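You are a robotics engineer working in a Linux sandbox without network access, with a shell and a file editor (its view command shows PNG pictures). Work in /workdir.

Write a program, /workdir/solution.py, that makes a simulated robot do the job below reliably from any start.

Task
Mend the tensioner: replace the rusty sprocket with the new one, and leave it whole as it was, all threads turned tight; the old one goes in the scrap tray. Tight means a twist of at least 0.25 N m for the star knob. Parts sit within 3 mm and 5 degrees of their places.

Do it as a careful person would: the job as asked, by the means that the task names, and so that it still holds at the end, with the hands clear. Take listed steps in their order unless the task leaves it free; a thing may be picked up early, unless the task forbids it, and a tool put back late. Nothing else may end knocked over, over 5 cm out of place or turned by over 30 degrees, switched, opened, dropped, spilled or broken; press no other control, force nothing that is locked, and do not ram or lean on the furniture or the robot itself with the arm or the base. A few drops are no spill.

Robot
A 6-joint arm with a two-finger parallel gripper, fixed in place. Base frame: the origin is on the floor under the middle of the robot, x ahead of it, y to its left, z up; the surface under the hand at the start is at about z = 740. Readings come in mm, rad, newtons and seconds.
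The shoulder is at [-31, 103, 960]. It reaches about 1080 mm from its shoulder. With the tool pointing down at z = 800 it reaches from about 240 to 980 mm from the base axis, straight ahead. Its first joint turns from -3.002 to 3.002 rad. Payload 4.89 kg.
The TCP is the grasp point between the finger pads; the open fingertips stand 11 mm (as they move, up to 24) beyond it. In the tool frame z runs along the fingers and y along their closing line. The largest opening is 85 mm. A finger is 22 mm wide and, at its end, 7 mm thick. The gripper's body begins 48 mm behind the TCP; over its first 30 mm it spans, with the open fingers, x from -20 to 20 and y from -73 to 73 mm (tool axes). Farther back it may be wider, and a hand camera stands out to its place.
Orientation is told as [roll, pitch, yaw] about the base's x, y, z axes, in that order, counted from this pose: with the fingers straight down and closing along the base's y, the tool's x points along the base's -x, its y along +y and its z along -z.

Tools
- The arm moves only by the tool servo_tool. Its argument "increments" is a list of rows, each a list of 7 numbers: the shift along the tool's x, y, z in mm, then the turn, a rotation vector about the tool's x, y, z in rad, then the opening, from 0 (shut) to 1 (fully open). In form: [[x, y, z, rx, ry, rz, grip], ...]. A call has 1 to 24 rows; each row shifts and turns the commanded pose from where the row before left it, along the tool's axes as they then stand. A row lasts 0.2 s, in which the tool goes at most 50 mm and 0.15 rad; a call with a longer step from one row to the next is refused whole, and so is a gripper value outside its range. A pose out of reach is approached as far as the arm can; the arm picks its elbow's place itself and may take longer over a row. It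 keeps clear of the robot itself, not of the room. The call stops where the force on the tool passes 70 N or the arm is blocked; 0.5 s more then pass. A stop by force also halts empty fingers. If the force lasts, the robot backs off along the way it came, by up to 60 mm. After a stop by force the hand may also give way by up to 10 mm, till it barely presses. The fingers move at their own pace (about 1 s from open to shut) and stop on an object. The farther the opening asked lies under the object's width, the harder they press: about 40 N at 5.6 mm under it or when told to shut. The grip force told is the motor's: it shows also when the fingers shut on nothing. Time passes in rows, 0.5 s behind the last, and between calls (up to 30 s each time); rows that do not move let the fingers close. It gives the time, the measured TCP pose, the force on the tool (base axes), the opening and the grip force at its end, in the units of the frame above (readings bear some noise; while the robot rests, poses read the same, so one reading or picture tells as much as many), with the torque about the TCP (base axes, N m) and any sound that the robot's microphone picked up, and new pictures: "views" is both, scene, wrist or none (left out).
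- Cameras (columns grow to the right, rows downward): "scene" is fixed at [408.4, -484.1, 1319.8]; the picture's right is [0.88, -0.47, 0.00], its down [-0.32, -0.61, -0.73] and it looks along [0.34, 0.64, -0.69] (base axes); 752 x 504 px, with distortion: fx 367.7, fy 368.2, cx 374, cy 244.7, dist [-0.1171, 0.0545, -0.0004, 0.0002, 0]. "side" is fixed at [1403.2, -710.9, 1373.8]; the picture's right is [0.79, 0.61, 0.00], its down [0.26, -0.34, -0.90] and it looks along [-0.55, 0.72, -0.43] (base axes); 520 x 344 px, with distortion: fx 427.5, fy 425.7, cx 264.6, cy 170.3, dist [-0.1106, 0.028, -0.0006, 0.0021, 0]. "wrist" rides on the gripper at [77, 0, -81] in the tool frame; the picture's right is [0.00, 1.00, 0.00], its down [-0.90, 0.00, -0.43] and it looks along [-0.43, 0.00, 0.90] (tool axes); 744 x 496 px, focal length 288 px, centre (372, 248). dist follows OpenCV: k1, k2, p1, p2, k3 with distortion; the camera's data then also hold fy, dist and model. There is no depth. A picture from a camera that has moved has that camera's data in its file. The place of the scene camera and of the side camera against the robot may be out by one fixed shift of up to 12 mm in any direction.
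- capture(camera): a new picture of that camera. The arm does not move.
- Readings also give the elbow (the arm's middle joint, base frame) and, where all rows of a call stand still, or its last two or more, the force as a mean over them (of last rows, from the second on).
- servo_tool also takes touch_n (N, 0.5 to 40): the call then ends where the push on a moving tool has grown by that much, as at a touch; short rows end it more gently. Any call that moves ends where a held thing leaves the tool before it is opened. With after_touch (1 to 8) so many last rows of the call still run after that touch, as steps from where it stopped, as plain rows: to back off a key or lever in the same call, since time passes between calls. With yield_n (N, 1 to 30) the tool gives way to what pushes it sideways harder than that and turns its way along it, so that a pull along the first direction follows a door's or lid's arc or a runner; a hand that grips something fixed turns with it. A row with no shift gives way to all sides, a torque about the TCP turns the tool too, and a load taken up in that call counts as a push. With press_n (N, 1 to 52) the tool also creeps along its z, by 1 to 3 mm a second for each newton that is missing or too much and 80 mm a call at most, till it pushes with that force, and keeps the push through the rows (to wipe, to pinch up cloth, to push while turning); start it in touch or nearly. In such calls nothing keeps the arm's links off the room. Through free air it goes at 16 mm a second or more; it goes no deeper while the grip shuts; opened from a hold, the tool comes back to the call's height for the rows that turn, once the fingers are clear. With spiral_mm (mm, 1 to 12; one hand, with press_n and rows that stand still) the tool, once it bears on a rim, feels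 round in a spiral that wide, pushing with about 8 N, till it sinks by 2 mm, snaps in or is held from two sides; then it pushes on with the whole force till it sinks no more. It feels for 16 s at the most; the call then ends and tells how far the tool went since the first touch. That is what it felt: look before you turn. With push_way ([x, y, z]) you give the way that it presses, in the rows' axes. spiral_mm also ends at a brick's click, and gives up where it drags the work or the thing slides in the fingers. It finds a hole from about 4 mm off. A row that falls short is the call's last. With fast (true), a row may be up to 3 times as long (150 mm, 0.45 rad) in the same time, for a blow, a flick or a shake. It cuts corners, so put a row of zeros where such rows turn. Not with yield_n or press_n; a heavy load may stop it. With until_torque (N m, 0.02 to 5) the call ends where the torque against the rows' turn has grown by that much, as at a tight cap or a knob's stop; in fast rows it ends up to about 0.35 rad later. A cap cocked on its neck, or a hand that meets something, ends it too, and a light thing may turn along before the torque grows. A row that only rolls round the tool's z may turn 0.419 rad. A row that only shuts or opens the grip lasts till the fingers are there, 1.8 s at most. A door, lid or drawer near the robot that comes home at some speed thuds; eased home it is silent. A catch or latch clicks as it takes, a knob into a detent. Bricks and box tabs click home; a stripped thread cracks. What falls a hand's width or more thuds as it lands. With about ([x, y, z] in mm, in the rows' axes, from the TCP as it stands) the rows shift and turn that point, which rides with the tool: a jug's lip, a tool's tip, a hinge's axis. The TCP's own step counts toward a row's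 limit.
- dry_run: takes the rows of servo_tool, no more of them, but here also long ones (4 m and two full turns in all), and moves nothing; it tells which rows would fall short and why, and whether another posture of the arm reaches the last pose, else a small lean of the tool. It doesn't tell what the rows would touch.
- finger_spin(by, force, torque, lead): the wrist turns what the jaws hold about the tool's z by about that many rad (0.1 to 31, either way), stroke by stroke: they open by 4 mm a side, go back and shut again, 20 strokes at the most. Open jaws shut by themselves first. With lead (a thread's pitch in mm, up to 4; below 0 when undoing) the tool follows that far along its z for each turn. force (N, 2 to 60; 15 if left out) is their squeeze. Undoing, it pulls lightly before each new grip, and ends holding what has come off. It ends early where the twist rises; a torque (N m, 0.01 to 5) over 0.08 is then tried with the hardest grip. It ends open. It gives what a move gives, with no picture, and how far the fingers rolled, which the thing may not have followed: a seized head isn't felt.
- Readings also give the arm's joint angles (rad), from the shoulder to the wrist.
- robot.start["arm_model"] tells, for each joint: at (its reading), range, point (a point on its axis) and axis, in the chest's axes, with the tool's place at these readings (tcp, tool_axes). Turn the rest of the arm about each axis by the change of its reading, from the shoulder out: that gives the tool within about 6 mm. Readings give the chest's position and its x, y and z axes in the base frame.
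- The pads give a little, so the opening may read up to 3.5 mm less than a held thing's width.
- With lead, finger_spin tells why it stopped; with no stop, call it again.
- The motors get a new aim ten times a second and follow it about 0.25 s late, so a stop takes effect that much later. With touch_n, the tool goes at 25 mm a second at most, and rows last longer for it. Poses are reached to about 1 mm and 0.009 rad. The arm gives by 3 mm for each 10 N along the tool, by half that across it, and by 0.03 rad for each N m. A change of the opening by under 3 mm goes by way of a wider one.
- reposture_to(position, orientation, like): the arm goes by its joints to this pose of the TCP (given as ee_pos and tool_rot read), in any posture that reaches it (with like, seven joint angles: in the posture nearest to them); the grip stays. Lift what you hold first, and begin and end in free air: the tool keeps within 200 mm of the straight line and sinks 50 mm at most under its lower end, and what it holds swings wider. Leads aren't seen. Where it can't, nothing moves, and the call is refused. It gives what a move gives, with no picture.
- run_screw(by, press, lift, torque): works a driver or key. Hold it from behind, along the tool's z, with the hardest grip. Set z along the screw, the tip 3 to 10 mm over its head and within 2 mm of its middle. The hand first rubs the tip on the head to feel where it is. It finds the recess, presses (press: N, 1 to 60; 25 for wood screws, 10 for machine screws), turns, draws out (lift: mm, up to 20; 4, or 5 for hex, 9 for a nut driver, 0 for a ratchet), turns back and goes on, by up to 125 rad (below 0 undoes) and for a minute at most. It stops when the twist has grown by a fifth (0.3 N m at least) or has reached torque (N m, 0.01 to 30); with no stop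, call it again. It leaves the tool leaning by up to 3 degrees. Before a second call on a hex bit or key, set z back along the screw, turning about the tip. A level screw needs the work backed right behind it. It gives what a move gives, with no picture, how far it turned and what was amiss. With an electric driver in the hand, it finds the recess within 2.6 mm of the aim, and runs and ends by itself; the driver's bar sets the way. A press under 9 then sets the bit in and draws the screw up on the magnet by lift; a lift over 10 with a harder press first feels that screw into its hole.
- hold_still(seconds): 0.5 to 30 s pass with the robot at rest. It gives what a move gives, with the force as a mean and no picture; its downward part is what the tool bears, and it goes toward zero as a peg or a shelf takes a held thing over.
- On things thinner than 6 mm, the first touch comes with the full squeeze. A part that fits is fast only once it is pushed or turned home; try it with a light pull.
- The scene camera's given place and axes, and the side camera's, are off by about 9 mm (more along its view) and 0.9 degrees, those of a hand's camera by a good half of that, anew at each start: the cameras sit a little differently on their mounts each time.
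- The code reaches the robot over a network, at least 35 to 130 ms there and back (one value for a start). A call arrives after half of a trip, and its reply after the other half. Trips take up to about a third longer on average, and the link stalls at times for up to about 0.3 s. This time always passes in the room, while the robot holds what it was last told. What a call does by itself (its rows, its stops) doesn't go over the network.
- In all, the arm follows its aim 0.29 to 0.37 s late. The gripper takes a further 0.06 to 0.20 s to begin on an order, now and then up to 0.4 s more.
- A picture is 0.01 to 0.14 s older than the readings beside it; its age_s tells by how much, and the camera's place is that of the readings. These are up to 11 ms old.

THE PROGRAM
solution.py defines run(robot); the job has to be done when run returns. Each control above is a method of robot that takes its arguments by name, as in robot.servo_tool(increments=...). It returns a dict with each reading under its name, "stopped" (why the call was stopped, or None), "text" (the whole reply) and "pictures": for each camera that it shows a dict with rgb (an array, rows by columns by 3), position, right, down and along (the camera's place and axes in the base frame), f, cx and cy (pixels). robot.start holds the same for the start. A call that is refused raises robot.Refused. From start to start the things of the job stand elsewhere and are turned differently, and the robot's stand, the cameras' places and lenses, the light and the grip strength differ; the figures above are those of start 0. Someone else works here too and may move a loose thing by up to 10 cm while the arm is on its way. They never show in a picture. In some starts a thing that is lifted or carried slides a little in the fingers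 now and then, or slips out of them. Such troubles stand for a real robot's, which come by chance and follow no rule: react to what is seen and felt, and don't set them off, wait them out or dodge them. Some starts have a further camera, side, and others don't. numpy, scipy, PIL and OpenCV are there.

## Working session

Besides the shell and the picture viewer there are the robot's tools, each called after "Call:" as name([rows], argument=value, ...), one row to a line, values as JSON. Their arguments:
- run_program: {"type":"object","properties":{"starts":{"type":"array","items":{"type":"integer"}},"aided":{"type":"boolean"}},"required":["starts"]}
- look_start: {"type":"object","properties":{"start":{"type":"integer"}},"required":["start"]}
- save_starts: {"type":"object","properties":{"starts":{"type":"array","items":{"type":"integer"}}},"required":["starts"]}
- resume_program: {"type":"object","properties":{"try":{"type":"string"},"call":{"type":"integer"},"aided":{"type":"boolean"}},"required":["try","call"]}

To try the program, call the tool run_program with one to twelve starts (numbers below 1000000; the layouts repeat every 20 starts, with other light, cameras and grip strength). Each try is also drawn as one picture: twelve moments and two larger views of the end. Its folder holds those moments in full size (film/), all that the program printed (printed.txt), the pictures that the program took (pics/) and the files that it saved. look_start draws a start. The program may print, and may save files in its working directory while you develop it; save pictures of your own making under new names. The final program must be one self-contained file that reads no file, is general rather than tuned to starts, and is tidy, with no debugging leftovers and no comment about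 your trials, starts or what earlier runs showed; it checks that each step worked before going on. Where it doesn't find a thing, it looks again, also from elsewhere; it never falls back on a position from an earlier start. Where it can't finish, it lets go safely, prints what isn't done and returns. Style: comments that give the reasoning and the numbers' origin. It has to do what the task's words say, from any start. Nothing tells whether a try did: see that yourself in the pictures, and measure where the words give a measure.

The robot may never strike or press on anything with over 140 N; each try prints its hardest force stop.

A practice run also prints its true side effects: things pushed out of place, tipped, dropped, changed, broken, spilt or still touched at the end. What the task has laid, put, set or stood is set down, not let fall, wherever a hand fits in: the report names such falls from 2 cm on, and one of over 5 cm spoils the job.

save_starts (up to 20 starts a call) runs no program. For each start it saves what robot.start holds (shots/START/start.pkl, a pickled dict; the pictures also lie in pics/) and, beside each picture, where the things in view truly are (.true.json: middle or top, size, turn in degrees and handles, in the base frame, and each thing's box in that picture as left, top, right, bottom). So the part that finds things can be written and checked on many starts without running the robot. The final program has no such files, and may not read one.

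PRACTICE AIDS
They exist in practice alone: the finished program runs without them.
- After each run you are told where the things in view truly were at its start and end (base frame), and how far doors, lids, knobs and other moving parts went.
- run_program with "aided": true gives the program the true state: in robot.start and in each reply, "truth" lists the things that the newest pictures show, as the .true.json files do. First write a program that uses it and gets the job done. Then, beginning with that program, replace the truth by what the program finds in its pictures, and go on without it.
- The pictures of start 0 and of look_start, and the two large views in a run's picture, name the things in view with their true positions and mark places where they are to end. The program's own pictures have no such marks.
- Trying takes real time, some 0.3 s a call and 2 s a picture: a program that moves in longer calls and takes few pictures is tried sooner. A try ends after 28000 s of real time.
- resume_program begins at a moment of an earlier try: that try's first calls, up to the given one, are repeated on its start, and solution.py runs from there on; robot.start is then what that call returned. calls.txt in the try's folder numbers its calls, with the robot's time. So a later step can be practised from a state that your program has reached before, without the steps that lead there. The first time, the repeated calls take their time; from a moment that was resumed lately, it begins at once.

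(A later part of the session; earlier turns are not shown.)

Call:
run_program(starts=[12,13,14,15,16,17,18,19,20,21,22,23], aided=true)

```text
start 12: the program ran to its end; ended at 477 s after 151 calls; force stops 7, the hardest at 84 N; side effects: none; picture: runs/019_start12/film.png
truly, at the start (base frame, mm): new sprocket middle [732.0, 116.0, 750.0], turned -15.0 degrees; chain guard middle [597.0, 138.0, 793.0], turned -45.0 degrees; star knob middle [615.0, 120.0, 814.0], turned -45.0 degrees; rusty sprocket middle [615.0, 120.0, 776.0], turned -45.0 degrees; scrap top [820.0, -42.0, 744.0], turned -45.0 degrees
truly, at the end (base frame, mm): new sprocket middle [732.0, 116.0, 750.0], turned -15.0 degrees; spacer collar middle [692.0, 40.0, 746.0], turned -45.0 degrees; chain guard middle [635.0, -40.0, 747.0], turned -45.0 degrees; star knob middle [540.0, 49.0, 754.0], turned -75.0 degrees; rusty sprocket middle [615.0, 120.0, 776.0], turned -45.0 degrees; scrap top [820.0, -42.0, 744.0], turned -45.0 degrees; leaflet middle [772.0, 359.0, 873.0], turned -45.0 degrees; scrap tray middle [820.0, -42.0, 755.0], turned -45.0 degrees
Trouble: the rusty sprocket is in the way of something.
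Trouble: the rusty sprocket is in the way of something.
Trouble: the rusty sprocket is in the way of something.
Trouble: the rusty sprocket is in the way of something.
Trouble: the rusty sprocket is in the way of something.
Trouble: the rusty sprocket is in the way of something.
Not done: put the rusty sprocket in the scrap tray; put the new sprocket on; put the spacer collar on; put the chain guard on; screw the star knob on; tighten the star knob; check the result.

start 13: the program ran to its end; ended at 1132 s after 373 calls; force stops 0; side effects: none; picture: runs/019_start13/film.png
truly, at the start (base frame, mm): new sprocket middle [722.0, -350.0, 750.0], turned -42.0 degrees; chain guard middle [570.0, -275.0, 793.0], turned -90.0 degrees; star knob middle [570.0, -300.0, 814.0], turned -90.0 degrees; rusty sprocket middle [570.0, -300.0, 776.0], turned -90.0 degrees; scrap top [582.0, -504.0, 744.0], turned -12.0 degrees; scrap tray middle [582.0, -504.0, 755.0], turned -12.0 degrees
truly, at the end (base frame, mm): new sprocket middle [722.0, -350.0, 750.0], turned -42.0 degrees; spacer collar middle [486.0, -353.0, 751.0], turned 12.0 degrees; chain guard middle [451.0, -415.0, 747.0], turned -88.0 degrees; star knob middle [468.0, -296.0, 754.0], turned 101.0 degrees; rusty sprocket middle [570.0, -300.0, 776.0], turned -90.0 degrees; scrap top [582.0, -505.0, 744.0], turned -12.0 degrees; scrap tray middle [582.0, -505.0, 755.0], turned -12.0 degrees; leaflet middle [906.0, -262.0, 873.0], turned -90.0 degrees
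DROP chain guard off lift 37 # 89 [-25.  -0.  53.] moved 1 tilt 0
Trouble: the chain guard has left the fingers.
DROP spacer collar off carry 2/6 # 127 [ 51. -79.  10.] moved 107 tilt 90
Trouble: the spacer collar has left the fingers.
Trouble: the spacer collar is not in sight.
Trouble: the spacer collar has left the fingers.
Trouble: a move ended early (stopped in row 3: the held thing left the tool; the commanded pose is now the measured one).
Trouble: the spacer collar has left the fingers.
Trouble: the spacer collar has left the fingers.
Not done: take the spacer collar off; put the rusty sprocket in the scrap tray; put the new sprocket on; put the spacer collar on; put the chain guard on; screw the star knob on; tighten the star knob; check the result.

start 14: the program ran to its end; ended at 1331 s after 560 calls; force stops 0; side effects: none; picture: runs/019_start14/film.png
truly, at the start (base frame, mm): new sprocket middle [606.0, 25.0, 750.0], turned -166.0 degrees; chain guard middle [633.0, 173.0, 793.0], turned -45.0 degrees; star knob middle [651.0, 156.0, 814.0], turned -45.0 degrees; rusty sprocket middle [651.0, 155.0, 776.0], turned -45.0 degrees; scrap top [856.0, -7.0, 744.0], turned -45.0 degrees; leaflet middle [719.0, 395.0, 873.0], turned -51.0 degrees
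truly, at the end (base frame, mm): new sprocket middle [650.0, 156.0, 776.0], turned -167.0 degrees; chain guard middle [633.0, 173.0, 793.0], turned -45.0 degrees; star knob middle [651.0, 156.0, 814.0], turned -132.0 degrees; rusty sprocket middle [854.0, -6.0, 754.0], turned 29.0 degrees; scrap top [856.0, -7.0, 744.0], turned -45.0 degrees; scrap tray middle [856.0, -7.0, 755.0], turned -45.0 degrees; leaflet middle [719.0, 395.0, 873.0], turned -51.0 degrees
DROP spacer collar off carry 2/5 # 129 [ 67. -16.   6.] moved 21 tilt 0
Trouble: the spacer collar has left the fingers.
DROP rusty sprocket off carry 6/11 # 169 [153.  23.  10.] moved 38 tilt 0
Trouble: the rusty sprocket has left the fingers.
DROP star knob on carry 6/7 # 300 [  31. -235.   14.] moved 234 tilt 180
Trouble: the star knob has left the fingers.
Trouble: the star knob has left the fingers.
Trouble: the star knob is not where it was seen.
The tensioner has its new sprocket and is tight; the rusty one is in the scrap tray.

start 15: the program ran to its end; ended at 1010 s after 547 calls; force stops 0; side effects: none; picture: runs/019_start15/film.png
truly, at the start (base frame, mm): new sprocket middle [561.0, -42.0, 750.0], turned -176.0 degrees; chain guard middle [668.0, 138.0, 793.0], turned -45.0 degrees; star knob middle [686.0, 120.0, 814.0], turned -45.0 degrees; rusty sprocket middle [686.0, 120.0, 776.0], turned -45.0 degrees; scrap top [786.0, -2.0, 744.0], turned 10.0 degrees
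truly, at the end (base frame, mm): new sprocket middle [561.0, -42.0, 750.0], turned -176.0 degrees; spacer collar middle [686.0, 120.0, 792.0], turned -45.0 degrees; chain guard middle [601.0, 65.0, 747.0], turned -20.0 degrees; star knob middle [594.0, 18.0, 754.0], turned -163.0 degrees; rusty sprocket middle [686.0, 120.0, 776.0], turned -45.0 degrees; scrap top [786.0, -2.0, 744.0], turned 10.0 degrees; scrap tray middle [786.0, -2.0, 755.0], turned 10.0 degrees
DROP chain guard off carry 1/7 # 105 [-22. -99.   7.] moved 67 tilt 180
Trouble: the chain guard has left the fingers.
Trouble: the chain guard is not in sight.
Trouble: the chain guard is not in sight.
Trouble: the chain guard is not in sight.
Trouble: the chain guard is not in sight.
Trouble: the chain guard is not in sight.
Not done: take the chain guard off; take the spacer collar off; put the rusty sprocket in the scrap tray; put the new sprocket on; put the spacer collar on; put the chain guard on; screw the star knob on; tighten the star knob; check the result.

start 16: the program ran to its end; ended at 889 s after 390 calls; force stops 0; side effects: none; picture: runs/019_start16/film.png
truly, at the start (base frame, mm): new sprocket middle [689.0, 7.0, 750.0], turned -59.0 degrees; chain guard middle [597.0, 138.0, 793.0], turned -45.0 degrees; star knob middle [615.0, 120.0, 814.0], turned -45.0 degrees; rusty sprocket middle [615.0, 120.0, 776.0], turned -45.0 degrees; scrap top [820.0, -42.0, 744.0], turned -45.0 degrees; scrap tray middle [820.0, -42.0, 755.0], turned -45.0 degrees; leaflet middle [824.0, 307.0, 873.0], turned -36.0 degrees
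truly, at the end (base frame, mm): new sprocket middle [615.0, 120.0, 776.0], turned -66.0 degrees; spacer collar middle [616.0, 120.0, 792.0], turned -170.0 degrees; chain guard middle [654.0, -65.0, 747.0], turned -45.0 degrees; star knob middle [512.0, 14.0, 756.0], turned -49.0 degrees; rusty sprocket middle [820.0, -44.0, 754.0], turned -45.0 degrees; scrap top [820.0, -42.0, 744.0], turned -45.0 degrees; scrap tray middle [820.0, -42.0, 755.0], turned -45.0 degrees; leaflet middle [824.0, 307.0, 873.0], turned -36.0 degrees
DROP spacer collar off carry 2/6 # 106 [  39. -197.   10.] moved 132 tilt 90
Trouble: the spacer collar has left the fingers.
Trouble: the spacer collar is not in sight.
DROP new sprocket on carry 6/6 # 217 [-0. -0. 36.] moved 2 tilt 0
Trouble: the new sprocket has left the fingers.
DROP spacer collar on carry 2/7 # 265 [ 85. -99.   6.] moved 80 tilt 180
Trouble: the spacer collar has left the fingers.
DROP chain guard on carry 6/7 # 309 [-16. -87.   7.] moved 87 tilt 180
Trouble: the chain guard has left the fingers.
Trouble: the chain guard does not go down over the stud.
Trouble: the chain guard does not go down over the stud.
Trouble: the chain guard does not go down over the stud.
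Trouble: the chain guard does not go down over the stud.
Trouble: the chain guard does not go down over the stud.
Not done: put the chain guard on; screw the star knob on; tighten the star knob; check the result.

start 17: the program ran to its end; ended at 1494 s after 650 calls; force stops 0; side effects: none; picture: runs/019_start17/film.png
truly, at the start (base frame, mm): new sprocket middle [510.0, -373.0, 750.0], turned -113.0 degrees; chain guard middle [670.0, -325.0, 793.0], turned -90.0 degrees; star knob middle [670.0, -350.0, 814.0], turned -90.0 degrees; rusty sprocket middle [670.0, -351.0, 776.0], turned -90.0 degrees; scrap top [595.0, -540.0, 744.0], turned -130.0 degrees
truly, at the end (base frame, mm): new sprocket middle [670.0, -351.0, 776.0], turned -114.0 degrees; chain guard middle [670.0, -325.0, 793.0], turned -90.0 degrees; star knob middle [504.0, -317.0, 754.0], turned 120.0 degrees; rusty sprocket middle [595.0, -541.0, 754.0], turned -90.0 degrees; scrap top [595.0, -540.0, 744.0], turned -130.0 degrees; scrap tray middle [595.0, -540.0, 755.0], turned -130.0 degrees
DROP star knob off carry 4/5 # 76 [-58. -99.  15.] moved 3 tilt 0
Trouble: the star knob has left the fingers.
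DROP chain guard off carry 4/8 # 113 [ -66. -100.    8.] moved 42 tilt 0
Trouble: the chain guard has left the fingers.
DROP spacer collar off carry 2/4 # 152 [ -4. -71.   7.] moved 33 tilt 0
Trouble: the spacer collar has left the fingers.
DROP new sprocket on lift 53 # 212 [  20. -164.   11.] moved 5 tilt 0
Trouble: the new sprocket has left the fingers.
DROP spacer collar on carry 4/5 # 252 [-89. -65.  11.] moved 111 tilt 90
Trouble: the spacer collar has left the fingers.
Trouble: the spacer collar is not in sight.
DROP star knob on lift 86 # 364 [-116. -236.   15.] moved 145 tilt 180
Trouble: the star knob has left the fingers.
Trouble: the star knob is not in sight.
Trouble: the star knob is not in sight.
Trouble: the star knob is not where it was seen.
Trouble: the star knob is not in sight.
Trouble: the star knob is not in sight.
Not done: screw the star knob on; tighten the star knob; check the result.

start 18: the program ran to its end; ended at 1128 s after 484 calls; force stops 0; side effects: none; picture: runs/019_start18/film.png
truly, at the start (base frame, mm): new sprocket middle [616.0, 31.0, 750.0], turned 164.0 degrees; chain guard middle [633.0, 173.0, 793.0], turned -45.0 degrees; star knob middle [651.0, 156.0, 814.0], turned -45.0 degrees; rusty sprocket middle [651.0, 155.0, 776.0], turned -45.0 degrees; scrap top [856.0, -7.0, 744.0], turned -45.0 degrees
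truly, at the end (base frame, mm): new sprocket middle [616.0, 31.0, 750.0], turned 164.0 degrees; chain guard middle [633.0, 173.0, 793.0], turned -45.0 degrees; star knob middle [472.0, 171.0, 754.0], turned -15.0 degrees; rusty sprocket middle [651.0, 156.0, 776.0], turned -45.0 degrees; scrap top [856.0, -7.0, 744.0], turned -45.0 degrees; leaflet middle [787.0, 395.0, 873.0], turned -46.0 degrees; scrap tray middle [856.0, -7.0, 755.0], turned -45.0 degrees
DROP star knob off carry 3/5 # 85 [ -45. -136.   14.] moved 30 tilt 180
Trouble: the star knob has left the fingers.
Trouble: the star knob is not where it was seen.
Trouble: the star knob is not in sight.
Trouble: the star knob is not in sight.
Trouble: the star knob is not where it was seen.
Trouble: the star knob is not in sight.
Not done: take the star knob off; take the chain guard off; take the spacer collar off; put the rusty sprocket in the scrap tray; put the new sprocket on; put the spacer collar on; put the chain guard on; screw the star knob on; tighten the star knob; check the result.

start 19: the program ran to its end; ended at 721 s after 309 calls; force stops 0; side effects: none; picture: runs/019_start19/film.png
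truly, at the start (base frame, mm): new sprocket middle [648.0, 157.0, 750.0], turned -109.0 degrees; chain guard middle [562.0, 244.0, 793.0], turned -45.0 degrees; star knob middle [580.0, 226.0, 814.0], turned -45.0 degrees; rusty sprocket middle [580.0, 226.0, 776.0], turned -45.0 degrees; scrap top [785.0, 64.0, 744.0], turned -45.0 degrees; scrap tray middle [785.0, 64.0, 755.0], turned -45.0 degrees
truly, at the end (base frame, mm): new sprocket middle [648.0, 157.0, 750.0], turned -109.0 degrees; spacer collar middle [580.0, 226.0, 792.0], turned -40.0 degrees; chain guard middle [539.0, 165.0, 747.0], turned -44.0 degrees; star knob middle [455.0, 204.0, 754.0], turned 106.0 degrees; rusty sprocket middle [580.0, 226.0, 776.0], turned -41.0 degrees; scrap top [785.0, 64.0, 744.0], turned -45.0 degrees; scrap tray middle [785.0, 64.0, 755.0], turned -45.0 degrees; leaflet middle [821.0, 389.0, 873.0], turned -47.0 degrees
DROP star knob off carry 3/5 # 79 [ -31. -190.   16.] moved 90 tilt 59
Trouble: the star knob has left the fingers.
Trouble: the star knob is not in sight.
DROP chain guard off carry 3/6 # 162 [ 15. -72.   7.] moved 35 tilt 0
Trouble: the chain guard has left the fingers.
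Trouble: the chain guard has left the fingers.
Trouble: the chain guard has left the fingers.
Trouble: the chain guard has left the fingers.
Trouble: the chain guard has left the fingers.
Trouble: the chain guard has left the fingers.
Not done: take the chain guard off; take the spacer collar off; put the rusty sprocket in the scrap tray; put the new sprocket on; put the spacer collar on; put the chain guard on; screw the star knob on; tighten the star knob; check the result.

start 20: the program ran to its end; ended at 866 s after 342 calls; force stops 0; side effects: none; picture: runs/019_start20/film.png
truly, at the start (base frame, mm): new sprocket middle [813.0, 111.0, 750.0], turned 40.0 degrees; chain guard middle [704.0, 173.0, 793.0], turned -45.0 degrees; star knob middle [721.0, 156.0, 814.0], turned -45.0 degrees; rusty sprocket middle [722.0, 155.0, 776.0], turned -45.0 degrees; scrap top [926.0, -7.0, 744.0], turned -45.0 degrees
truly, at the end (base frame, mm): new sprocket middle [813.0, 111.0, 750.0], turned 40.0 degrees; chain guard middle [704.0, 173.0, 793.0], turned -45.0 degrees; star knob middle [509.0, 206.0, 754.0], turned -135.0 degrees; rusty sprocket middle [722.0, 155.0, 776.0], turned -45.0 degrees; scrap top [926.0, -7.0, 744.0], turned -45.0 degrees; leaflet middle [863.0, 461.0, 873.0], turned -25.0 degrees
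DROP star knob off carry 5/5 # 72 [  23. -172.   14.] moved 74 tilt 180
Trouble: the star knob has left the fingers.
Trouble: the star knob has left the fingers.
Trouble: the star knob is not in sight.
Trouble: the star knob is not in sight.
Trouble: the star knob is not in sight.
Trouble: the star knob is not in sight.
Not done: take the star knob off; take the chain guard off; take the spacer collar off; put the rusty sprocket in the scrap tray; put the new sprocket on; put the spacer collar on; put the chain guard on; screw the star knob on; tighten the star knob; check the result.

start 21: the program ran to its end; ended at 1749 s after 561 calls; force stops 0; side effects: none; picture: runs/019_start21/film.png
truly, at the start (base frame, mm): new sprocket middle [703.0, -89.0, 750.0], turned -21.0 degrees; chain guard middle [597.0, 138.0, 793.0], turned -45.0 degrees; star knob middle [615.0, 120.0, 814.0], turned -45.0 degrees; rusty sprocket middle [615.0, 120.0, 776.0], turned -45.0 degrees; scrap top [783.0, 33.0, 744.0], turned 150.0 degrees
truly, at the end (base frame, mm): new sprocket middle [616.0, 121.0, 776.0], turned -6.0 degrees; chain guard middle [597.0, 138.0, 793.0], turned -45.0 degrees; star knob middle [438.0, 166.0, 756.0], turned 127.0 degrees; rusty sprocket middle [809.0, 24.0, 754.0], turned -57.0 degrees; scrap top [786.0, 33.0, 744.0], turned 149.0 degrees; scrap tray middle [786.0, 33.0, 755.0], turned 149.0 degrees
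DROP spacer collar off lift 45 # 126 [ 0. -0. 52.] moved 1 tilt 0
Trouble: the spacer collar has left the fingers.
DROP rusty sprocket off carry 4/8 # 167 [206.  68.  14.] moved 76 tilt 0
Trouble: the rusty sprocket has left the fingers.
DROP new sprocket on carry 3/10 # 192 [137. -48.  10.] moved 34 tilt 0
Trouble: the new sprocket has left the fingers.
DROP spacer collar on carry 3/5 # 243 [126. -63.   6.] moved 140 tilt 0
Trouble: the spacer collar has left the fingers.
DROP star knob on carry 5/5 # 325 [-158.  -93.   16.] moved 183 tilt 58
Trouble: the star knob has left the fingers.
Trouble: the star knob is not in sight.
Trouble: the star knob is not in sight.
Trouble: the star knob is not in sight.
Trouble: the star knob is not in sight.
Trouble: the star knob is not in sight.
Not done: screw the star knob on; tighten the star knob; check the result.

start 22: the program ran to its end; ended at 1696 s after 807 calls; force stops 0; side effects: none; picture: runs/019_start22/film.png
truly, at the start (base frame, mm): new sprocket middle [806.0, 184.0, 750.0], turned -29.0 degrees; chain guard middle [668.0, 209.0, 793.0], turned -45.0 degrees; star knob middle [686.0, 191.0, 814.0], turned -45.0 degrees; rusty sprocket middle [686.0, 191.0, 776.0], turned -45.0 degrees; scrap top [728.0, 38.0, 744.0], turned 30.0 degrees
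truly, at the end (base frame, mm): new sprocket middle [686.0, 191.0, 776.0], turned -29.0 degrees; chain guard middle [668.0, 208.0, 793.0], turned -46.0 degrees; star knob middle [545.0, 178.0, 754.0], turned 165.0 degrees; rusty sprocket middle [737.0, 6.0, 754.0], turned 15.0 degrees; scrap top [738.0, 6.0, 744.0], turned 28.0 degrees; scrap tray middle [738.0, 6.0, 755.0], turned 28.0 degrees
DROP chain guard off carry 3/7 # 104 [ -76. -120.   16.] moved 49 tilt 8
Trouble: the chain guard has left the fingers.
Trouble: the chain guard is not where it was seen.
DROP spacer collar off carry 1/7 # 202 [ 20. -63.   6.] moved 14 tilt 0
Trouble: the spacer collar has left the fingers.
DROP rusty sprocket off carry 1/7 # 241 [ 75. -35.  10.] moved 16 tilt 180
Trouble: the rusty sprocket has left the fingers.
Trouble: the fingers met something on their way down to the rusty sprocket.
DROP spacer collar on lift 68 # 341 [  26. -166.    6.] moved 2 tilt 0
Trouble: the spacer collar has left the fingers.
DROP chain guard on carry 4/8 # 385 [-63. -69.  13.] moved 36 tilt 11
Trouble: the chain guard has left the fingers.
Trouble: the chain guard has left the fingers.
DROP star knob on carry 2/5 # 488 [   3. -196.   14.] moved 172 tilt 180
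Trouble: the star knob has left the fingers.
Trouble: the star knob is not where it was seen.
Trouble: the star knob is not in sight.
Trouble: the star knob is not in sight.
Trouble: the star knob is not in sight.
Trouble: the star knob is not where it was seen.
Not done: screw the star knob on; tighten the star knob; check the result.

start 23: the program ran to its end; ended at 1704 s after 596 calls; force stops 0; side effects: none; picture: runs/019_start23/film.png
truly, at the start (base frame, mm): new sprocket middle [387.0, 562.0, 750.0], turned 120.0 degrees; chain guard middle [275.0, 570.0, 793.0], turned 0.0 degrees; star knob middle [300.0, 570.0, 814.0], turned 0.0 degrees; rusty sprocket middle [300.0, 570.0, 776.0], turned 0.0 degrees; scrap top [509.0, 575.0, 744.0], turned -174.0 degrees; scrap tray middle [509.0, 575.0, 755.0], turned -174.0 degrees
truly, at the end (base frame, mm): new sprocket middle [300.0, 570.0, 776.0], turned 179.0 degrees; chain guard middle [275.0, 571.0, 793.0], turned 0.0 degrees; star knob middle [300.0, 570.0, 814.0], turned 92.0 degrees; rusty sprocket middle [510.0, 574.0, 754.0], turned 0.0 degrees; scrap top [509.0, 575.0, 744.0], turned -174.0 degrees; scrap tray middle [509.0, 575.0, 755.0], turned -174.0 degrees; leaflet middle [290.0, 776.0, 873.0], turned 0.0 degrees
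DROP spacer collar off carry 3/6 # 109 [ 50. -56.   6.] moved 39 tilt 0
Trouble: the spacer collar has left the fingers.
DROP rusty sprocket off lift 47 # 147 [-0.  0. 36.] moved 1 tilt 0
Trouble: the rusty sprocket has left the fingers.
DROP spacer collar on carry 5/6 # 209 [ 127. -118.   10.] moved 173 tilt 90
Trouble: the spacer collar has left the fingers.
Trouble: the spacer collar is not in sight.
DROP star knob on carry 2/5 # 341 [-111. -176.   16.] moved 193 tilt 58
Trouble: the star knob has left the fingers.
Trouble: the star knob is not in sight.
Trouble: the star knob has left the fingers.
Trouble: the star knob has left the fingers.
Trouble: the star knob is not in sight.
The tensioner has its new sprocket and is tight; the rusty one is in the scrap tray.
```

```bash
cd /workdir; ls; ls runs | tail -5; ls runs/019; wc -l dev/p1.py dev/p2.py dev/p3.py dev/tail.py; cat dev/build.sh
```

```text
dev
pics
runs
shots
solution.py
start0
v
019_start19
019_start20
019_start21
019_start22
019_start23
  307 dev/p1.py
  305 dev/p2.py
  641 dev/p3.py
   51 dev/tail.py
 1304 total
#!/bin/bash
cd /workdir
cat dev/p1.py dev/p2.py dev/p3.py > dev/core.py
if [ "$1" = final ]; then cp dev/core.py solution.py; else cat dev/core.py dev/tail.py > solution.py; fi
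python3 -c "import ast;ast.parse(open('solution.py').read())"ls: cannot access 'runs/019': No such file or directory
```

```bash
cd /workdir; cat dev/p1.py
```

```text
from contextlib import suppress
from dataclasses import dataclass, replace
from functools import partial

import cv2
import numpy as np
from scipy.ndimage import gaussian_filter1d
from scipy.optimize import least_squares
from scipy.spatial.transform import Rotation

UP = np.array([0.0, 0.0, 1.0])
FINGERS_DOWN = np.diag([-1.0, 1.0, -1.0])  # the tool's axes at roll = pitch = yaw = 0
FULL_OPENING = 85.0


# ---------------------------------------------------------------- poses (4 x 4 matrices)

def turn(vector):
    return Rotation.from_rotvec(vector).as_matrix()


def pose(place, axes=np.eye(3)):
    matrix = np.eye(4)
    matrix[:3, :3], matrix[:3, 3] = axes, place
    return matrix


def upright(xy, z, yaw=0.0):
    return pose([xy[0], xy[1], z], turn(yaw * UP))


def nudged(matrix, change):
    """The pose shifted by change[:3] and turned by change[3:], both in its own axes."""
    return matrix @ pose(change[:3], turn(change[3:]))


def apply(matrix, points):
    return np.asarray(points, float) @ matrix[:3, :3].T + matrix[:3, 3]


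def inverse(matrix):
    return np.linalg.inv(matrix)


def yaw_of(matrix):
    return np.arctan2(matrix[1, 0], matrix[0, 0])


def tilt_of(matrix):
    return np.arccos(np.clip(matrix[2, 2], -1, 1))


def heading(angle):
    return np.array([np.cos(angle), np.sin(angle)])


def wrap(angle, period=2 * np.pi):
    return (angle + period / 2) % period - period / 2


def distance(a, b):
    """Distance on the floor plan."""
    return float(np.hypot(a[0] - b[0], a[1] - b[1]))


def tool_pose(reply):
    axes = Rotation.from_euler("xyz", reply["tool_rot"]).as_matrix() @ FINGERS_DOWN
    return pose(reply["ee_pos"], axes)


def camera_pose(picture):
    axes = np.array([picture["right"], picture["down"], picture["along"]], float).T
    return pose(picture["position"], Rotation.from_matrix(axes).as_matrix())


def tip_reach(opening):
    """How far the fingertips stand beyond the TCP.

    They swing on a 57 mm link, which gives the stated 11 mm when open and 24 mm when shut.
    """
    return np.sqrt(56.85 ** 2 - (opening / 2 - 5.44) ** 2) - 32.1


# ---------------------------------------------------------------- pictures

class View:
    """One picture as a pinhole camera, with colours scaled so that the grey bench reads 1."""

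    def __init__(self, picture, mount, tool=np.eye(4), opening=None):
        rgb, self.f = picture["rgb"], picture["f"]
        self.centre = np.array([picture["cx"], picture["cy"]])
        if picture.get("dist") is not None:
            given, ideal = (np.array([[self.f, 0, self.centre[0]], [0, fy, self.centre[1]], [0, 0, 1]])
                            for fy in (picture.get("fy", self.f), self.f))
            rgb = cv2.undistort(rgb, given, np.array(picture["dist"], float), None, ideal)
        rgb = rgb.astype(np.float32)
        self.mount, self.tool, self.opening = mount, tool, opening
        self.size = np.array(rgb.shape[1::-1])
        sample = rgb[::4, ::4].reshape(-1, 3)
        grey = sample[np.ptp(sample, axis=1) < 0.3 * sample.max(axis=1)]
        grey = grey[grey.sum(axis=1) >= 0.6 * np.percentile(grey.sum(axis=1), 90)]
        self.rgb = rgb / np.median(grey, axis=0)
        r, g, b = cv2.split(self.rgb)
        self.channels = {"light": (r + g + b) / 3, "dark": 1 - np.maximum(np.maximum(r, g), b),
                         "yellow": np.minimum(r, g) - b, "red": r - np.maximum(g, b)}
        self.hand = self.hand_mask()

    @property
    def camera(self):
        return self.tool @ self.mount

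    def project(self, points, mount=None):
        local = apply(inverse(self.camera if mount is None else self.tool @ mount), points)
        return local[..., :2] / np.maximum(local[..., 2:], 1.0) * self.f + self.centre

    def on_plane(self, pixels, z):
        """Where the rays through these pixels meet the level z (far away if they never do)."""
        rays = np.c_[(np.reshape(pixels, (-1, 2)) - self.centre) / self.f, np.ones(np.size(pixels) // 2)]
        rays, eye = rays @ self.camera[:3, :3].T, self.camera[:3, 3]
        return eye + rays * ((z - eye[2]) / np.minimum(rays[:, 2], -1e-3))[:, None]

    def hand_mask(self):
        """The pixels that the gripper covers: its pads, finger links and palm as padded boxes."""
        mask = np.zeros(self.size[::-1], np.uint8)
        if self.opening is None:
            return mask
        half, tip = self.opening / 2, tip_reach(self.opening)
        # Each piece joins two rectangles, given as (z, half width in x, inner y, outer y).
        pieces = [((tip + 1.5, 12.5, half - 1, half + 9), (tip - 36, 14, half - 1, half + 20)),
                  ((tip - 37, 19, half - 1, half + 24), (-62, 19, min(half, 12) - 3, 72)),
                  ((-52, 21, 0, 42), (-64, 38, 0, 42))]
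        for side in (-1, 1):
            for piece in pieces:
                corners = [(sx * x, side * y, z) for z, x, *ys in piece for y in ys for sx in (-1, 1)]
                pixels = np.clip(self.project(apply(self.tool, corners)), -3000, 3000)
                cv2.fillConvexPoly(mask, cv2.convexHull(pixels.astype(np.int32)), 1)
        return mask

    def inside(self, pixels):
        return np.all((pixels > 3) & (pixels < self.size - 4), axis=-1)

    def clear(self, pixels):
        """Which of these pixels lie in the picture and off the gripper."""
        index = np.clip(np.round(pixels), 0, self.size - 1).astype(int)
        return self.inside(pixels) & (self.hand[index[..., 1], index[..., 0]] == 0)

    def sample(self, channel, pixels):
        image = self.rgb if channel == "rgb" else self.channels[channel]
        grid = (pixels[None] if pixels.ndim == 2 else pixels).astype(np.float32)
        values = cv2.remap(image, grid[..., 0], grid[..., 1], cv2.INTER_LINEAR, borderMode=cv2.BORDER_REPLICATE)
        return values[0] if pixels.ndim == 2 else values

    def plan(self, channel, centre, z, half, step):
        """The level z seen from straight above: values, which of them are valid, and their places."""
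        ticks = np.arange(-half, half + step / 2, step)
        x, y = np.meshgrid(centre[0] + ticks, centre[1] + ticks)
        points = np.dstack([x, y, np.full_like(x, z)])
        pixels = self.project(points)
        return self.sample(channel, pixels), self.clear(pixels), points[..., :2]

    def patches(self, colour):
        """Outlines (pixels) of the yellow or red patches."""
        hue = cv2.cvtColor(self.rgb, cv2.COLOR_RGB2HSV)[..., 0]
        right_hue = np.abs(wrap(hue - {"yellow": 52, "red": 0}[colour], 360)) < 14
        strong = self.channels[colour] > np.maximum(0.12, 0.35 * self.rgb.max(axis=2))
        mask = cv2.morphologyEx((right_hue & strong).astype(np.uint8), cv2.MORPH_CLOSE, np.ones((3, 3)))
        contours, _ = cv2.findContours(mask, cv2.RETR_EXTERNAL, cv2.CHAIN_APPROX_NONE)
        return [c[:, 0].astype(float) for c in contours if cv2.contourArea(c) > 30]

    def edges_near(self, channel, sign, pixels, normals, reach):
        """The steepest step within reach along each normal, and its slope (bench brightness a pixel).

        sign is -1 if the channel falls along the normal, 1 if it rises, 0 if it may do either.
        """
        ticks = np.arange(-reach - 1.5, reach + 1.51, 0.25)
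        profile = self.sample(channel, pixels[:, None] + ticks[None, :, None] * normals[:, None])
        slope = 4 * gaussian_filter1d(profile, 2.5, axis=1, order=1, mode="nearest")
        slope = slope * sign if sign else np.abs(slope)
        peak = np.zeros_like(slope)
        peak[:, 1:-1] = np.where((slope[:, 1:-1] >= slope[:, 2:]) & (slope[:, 1:-1] > slope[:, :-2]),
                                 slope[:, 1:-1], 0)
        best = np.argmax((peak * np.exp(-0.5 * (ticks / reach) ** 2))[:, 2:-2], axis=1) + 2
        rows = np.arange(len(best))
        before, at, after = (slope[rows, best + k] for k in (-1, 0, 1))
        fine = np.clip(0.5 * (before - after) / np.minimum(before - 2 * at + after, -1e-9), -1, 1)
        return pixels + normals * (ticks[best] + 0.25 * fine)[:, None], peak[rows, best]


# ---------------------------------------------------------------- shapes and their fit to pictures

def circle(radius, z, count=60):
    angles = np.linspace(0, 2 * np.pi, count, endpoint=False)
    return np.c_[radius * np.cos(angles), radius * np.sin(angles), np.full(count, z)]


class Rim:
    """A round edge on a part's upper side; sign tells how the channel changes outward across it."""

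    def __init__(self, radius, z, sign, least, channel="light"):
        self.radius, self.z, self.sign, self.least, self.channel = radius, z, sign, least, channel
        self.points = circle(radius, z)

    def visible(self, view, at):
        pixels = view.project(apply(at, self.points))
        along = np.roll(pixels, -1, axis=0) - np.roll(pixels, 1, axis=0)
        normals = np.c_[along[:, 1], -along[:, 0]] / (np.linalg.norm(along, axis=1)[:, None] + 1e-9)
        return self.points, normals * np.sign(np.sum(normals * (pixels - pixels.mean(axis=0))))


class Outline:
    """The silhouette of a one-coloured solid, lofted through closed sections of equal point count."""

    sign = -1

    def __init__(self, sections, channel, least):
        self.sections, self.channel, self.least = np.array(sections), channel, least
        self.points = self.sections.reshape(-1, 3)

    def visible(self, view, at):
        fine = 4  # the solid is drawn at four times the picture's resolution
        pixels = np.clip(view.project(apply(at, self.sections)), -100, view.size + 100)
        pixels = (pixels - np.floor(pixels.min(axis=(0, 1))) + 4) * fine
        corners = np.round(pixels * 16).astype(np.int32)
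        drawn = np.zeros((pixels.max(axis=(0, 1))[::-1] + 4 * fine).astype(int), np.uint8)
        walls = [quad for a, b in zip(corners, corners[1:])
                 for quad in np.stack([a, np.roll(a, 1, axis=0), np.roll(b, 1, axis=0), b], axis=1)]
        for face in [*corners, *walls]:
            cv2.fillPoly(drawn, [face], 1, shift=4)
        depth = cv2.distanceTransform(drawn, cv2.DIST_L2, 3)
        soft = cv2.GaussianBlur(drawn.astype(np.float32), (0, 0), fine)
        x, y = np.round(pixels.reshape(-1, 2)).astype(int).T
        outward = np.c_[soft[y, x - 1] - soft[y, x + 1], soft[y - 1, x] - soft[y + 1, x]]
        steep = np.linalg.norm(outward, axis=1)
        keep = (depth[y, x] < 1.5) & (steep > 0.12)
        return self.points[keep], outward[keep] / steep[keep, None]


def match(shape, at, view, reach):
    """For each edge of a shape: its points in sight, their normals, the steps found, which are real."""
    matches = []
    for edge in shape:
        points, normals = edge.visible(view, at)
        placed = apply(at, points)
        pixels = view.project(placed)
        seen = view.clear(pixels)
        if view.opening is not None and edge.channel != "dark":
            # The camera sits between the fingers' planes, so they hide nothing that is between them.
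            local = apply(inverse(view.tool), placed)
            seen |= view.inside(pixels) & (np.abs(local[:, 1]) < view.opening / 2 + 0.5) & (local[:, 0] > -75)
        if seen.any():
            found, slope = view.edges_near(edge.channel, edge.sign, pixels[seen], normals[seen], reach)
            matches.append((points[seen], normals[seen], found, slope > edge.least))
    return matches


def support(shape, at, view):
    """The share of the shape's edge points in sight that have a real step within a pixel."""
    hits = [real & (np.linalg.norm(view.project(apply(at, points)) - found, axis=1) < 1.0)
            for points, _, found, real in match(shape, at, view, 1.5)]
    return float(np.sum([h.sum() for h in hits]) / max(sum(map(len, hits)), 50))


def fit(items, views, reaches, mount_play=None):
    """Moves each (shape, pose, play) of items till its edges lie on those of the views.

    play holds the likely size of the pose's six errors (mm, rad), 0 for those that are known.
    With mount_play the hand camera's mount is fitted too, and put into the views.
    """
    plays = np.array([play for _, _, play in items] + [mount_play or [0] * 6], float)
    loose, mount = plays > 0, views[0].mount

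    def unpack(x):
        changes = np.zeros_like(plays)
        changes[loose] = x * plays[loose]
        return [nudged(item[1], c) for item, c in zip(items, changes)], nudged(mount, changes[-1])

    def misfit(x, pairs):
        poses, new_mount = unpack(x)
        gaps = [np.sum((view.project(apply(poses[k], points), new_mount) - found) * normals, axis=1)
                for view, k, points, normals, found in pairs]
        return np.concatenate(gaps + [0.3 * x])  # an edge is good to about 0.3 pixels

    x = np.zeros(loose.sum())
    poses = unpack(x)[0]
    for reach in reaches:
        pairs = [(view, k, points[real], normals[real], found[real])
                 for view in views for k, item in enumerate(items)
                 for points, normals, found, real in match(item[0], poses[k], view, reach)]
        x = least_squares(misfit, x, args=(pairs,), loss="cauchy", f_scale=max(reach / 5, 0.4), max_nfev=25).x
        poses, new_mount = unpack(x)
        for view in views:
            view.mount = new_mount
    return poses


class Carried:
    """An edge of a part, given in a frame of the hand's choosing."""

    def __init__(self, edge, offset):
        self.edge, self.offset = edge, offset
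        self.channel, self.sign, self.least = edge.channel, edge.sign, edge.least

    def visible(self, view, at):
        points, normals = self.edge.visible(view, at @ self.offset)
        return apply(self.offset, points), normals
```

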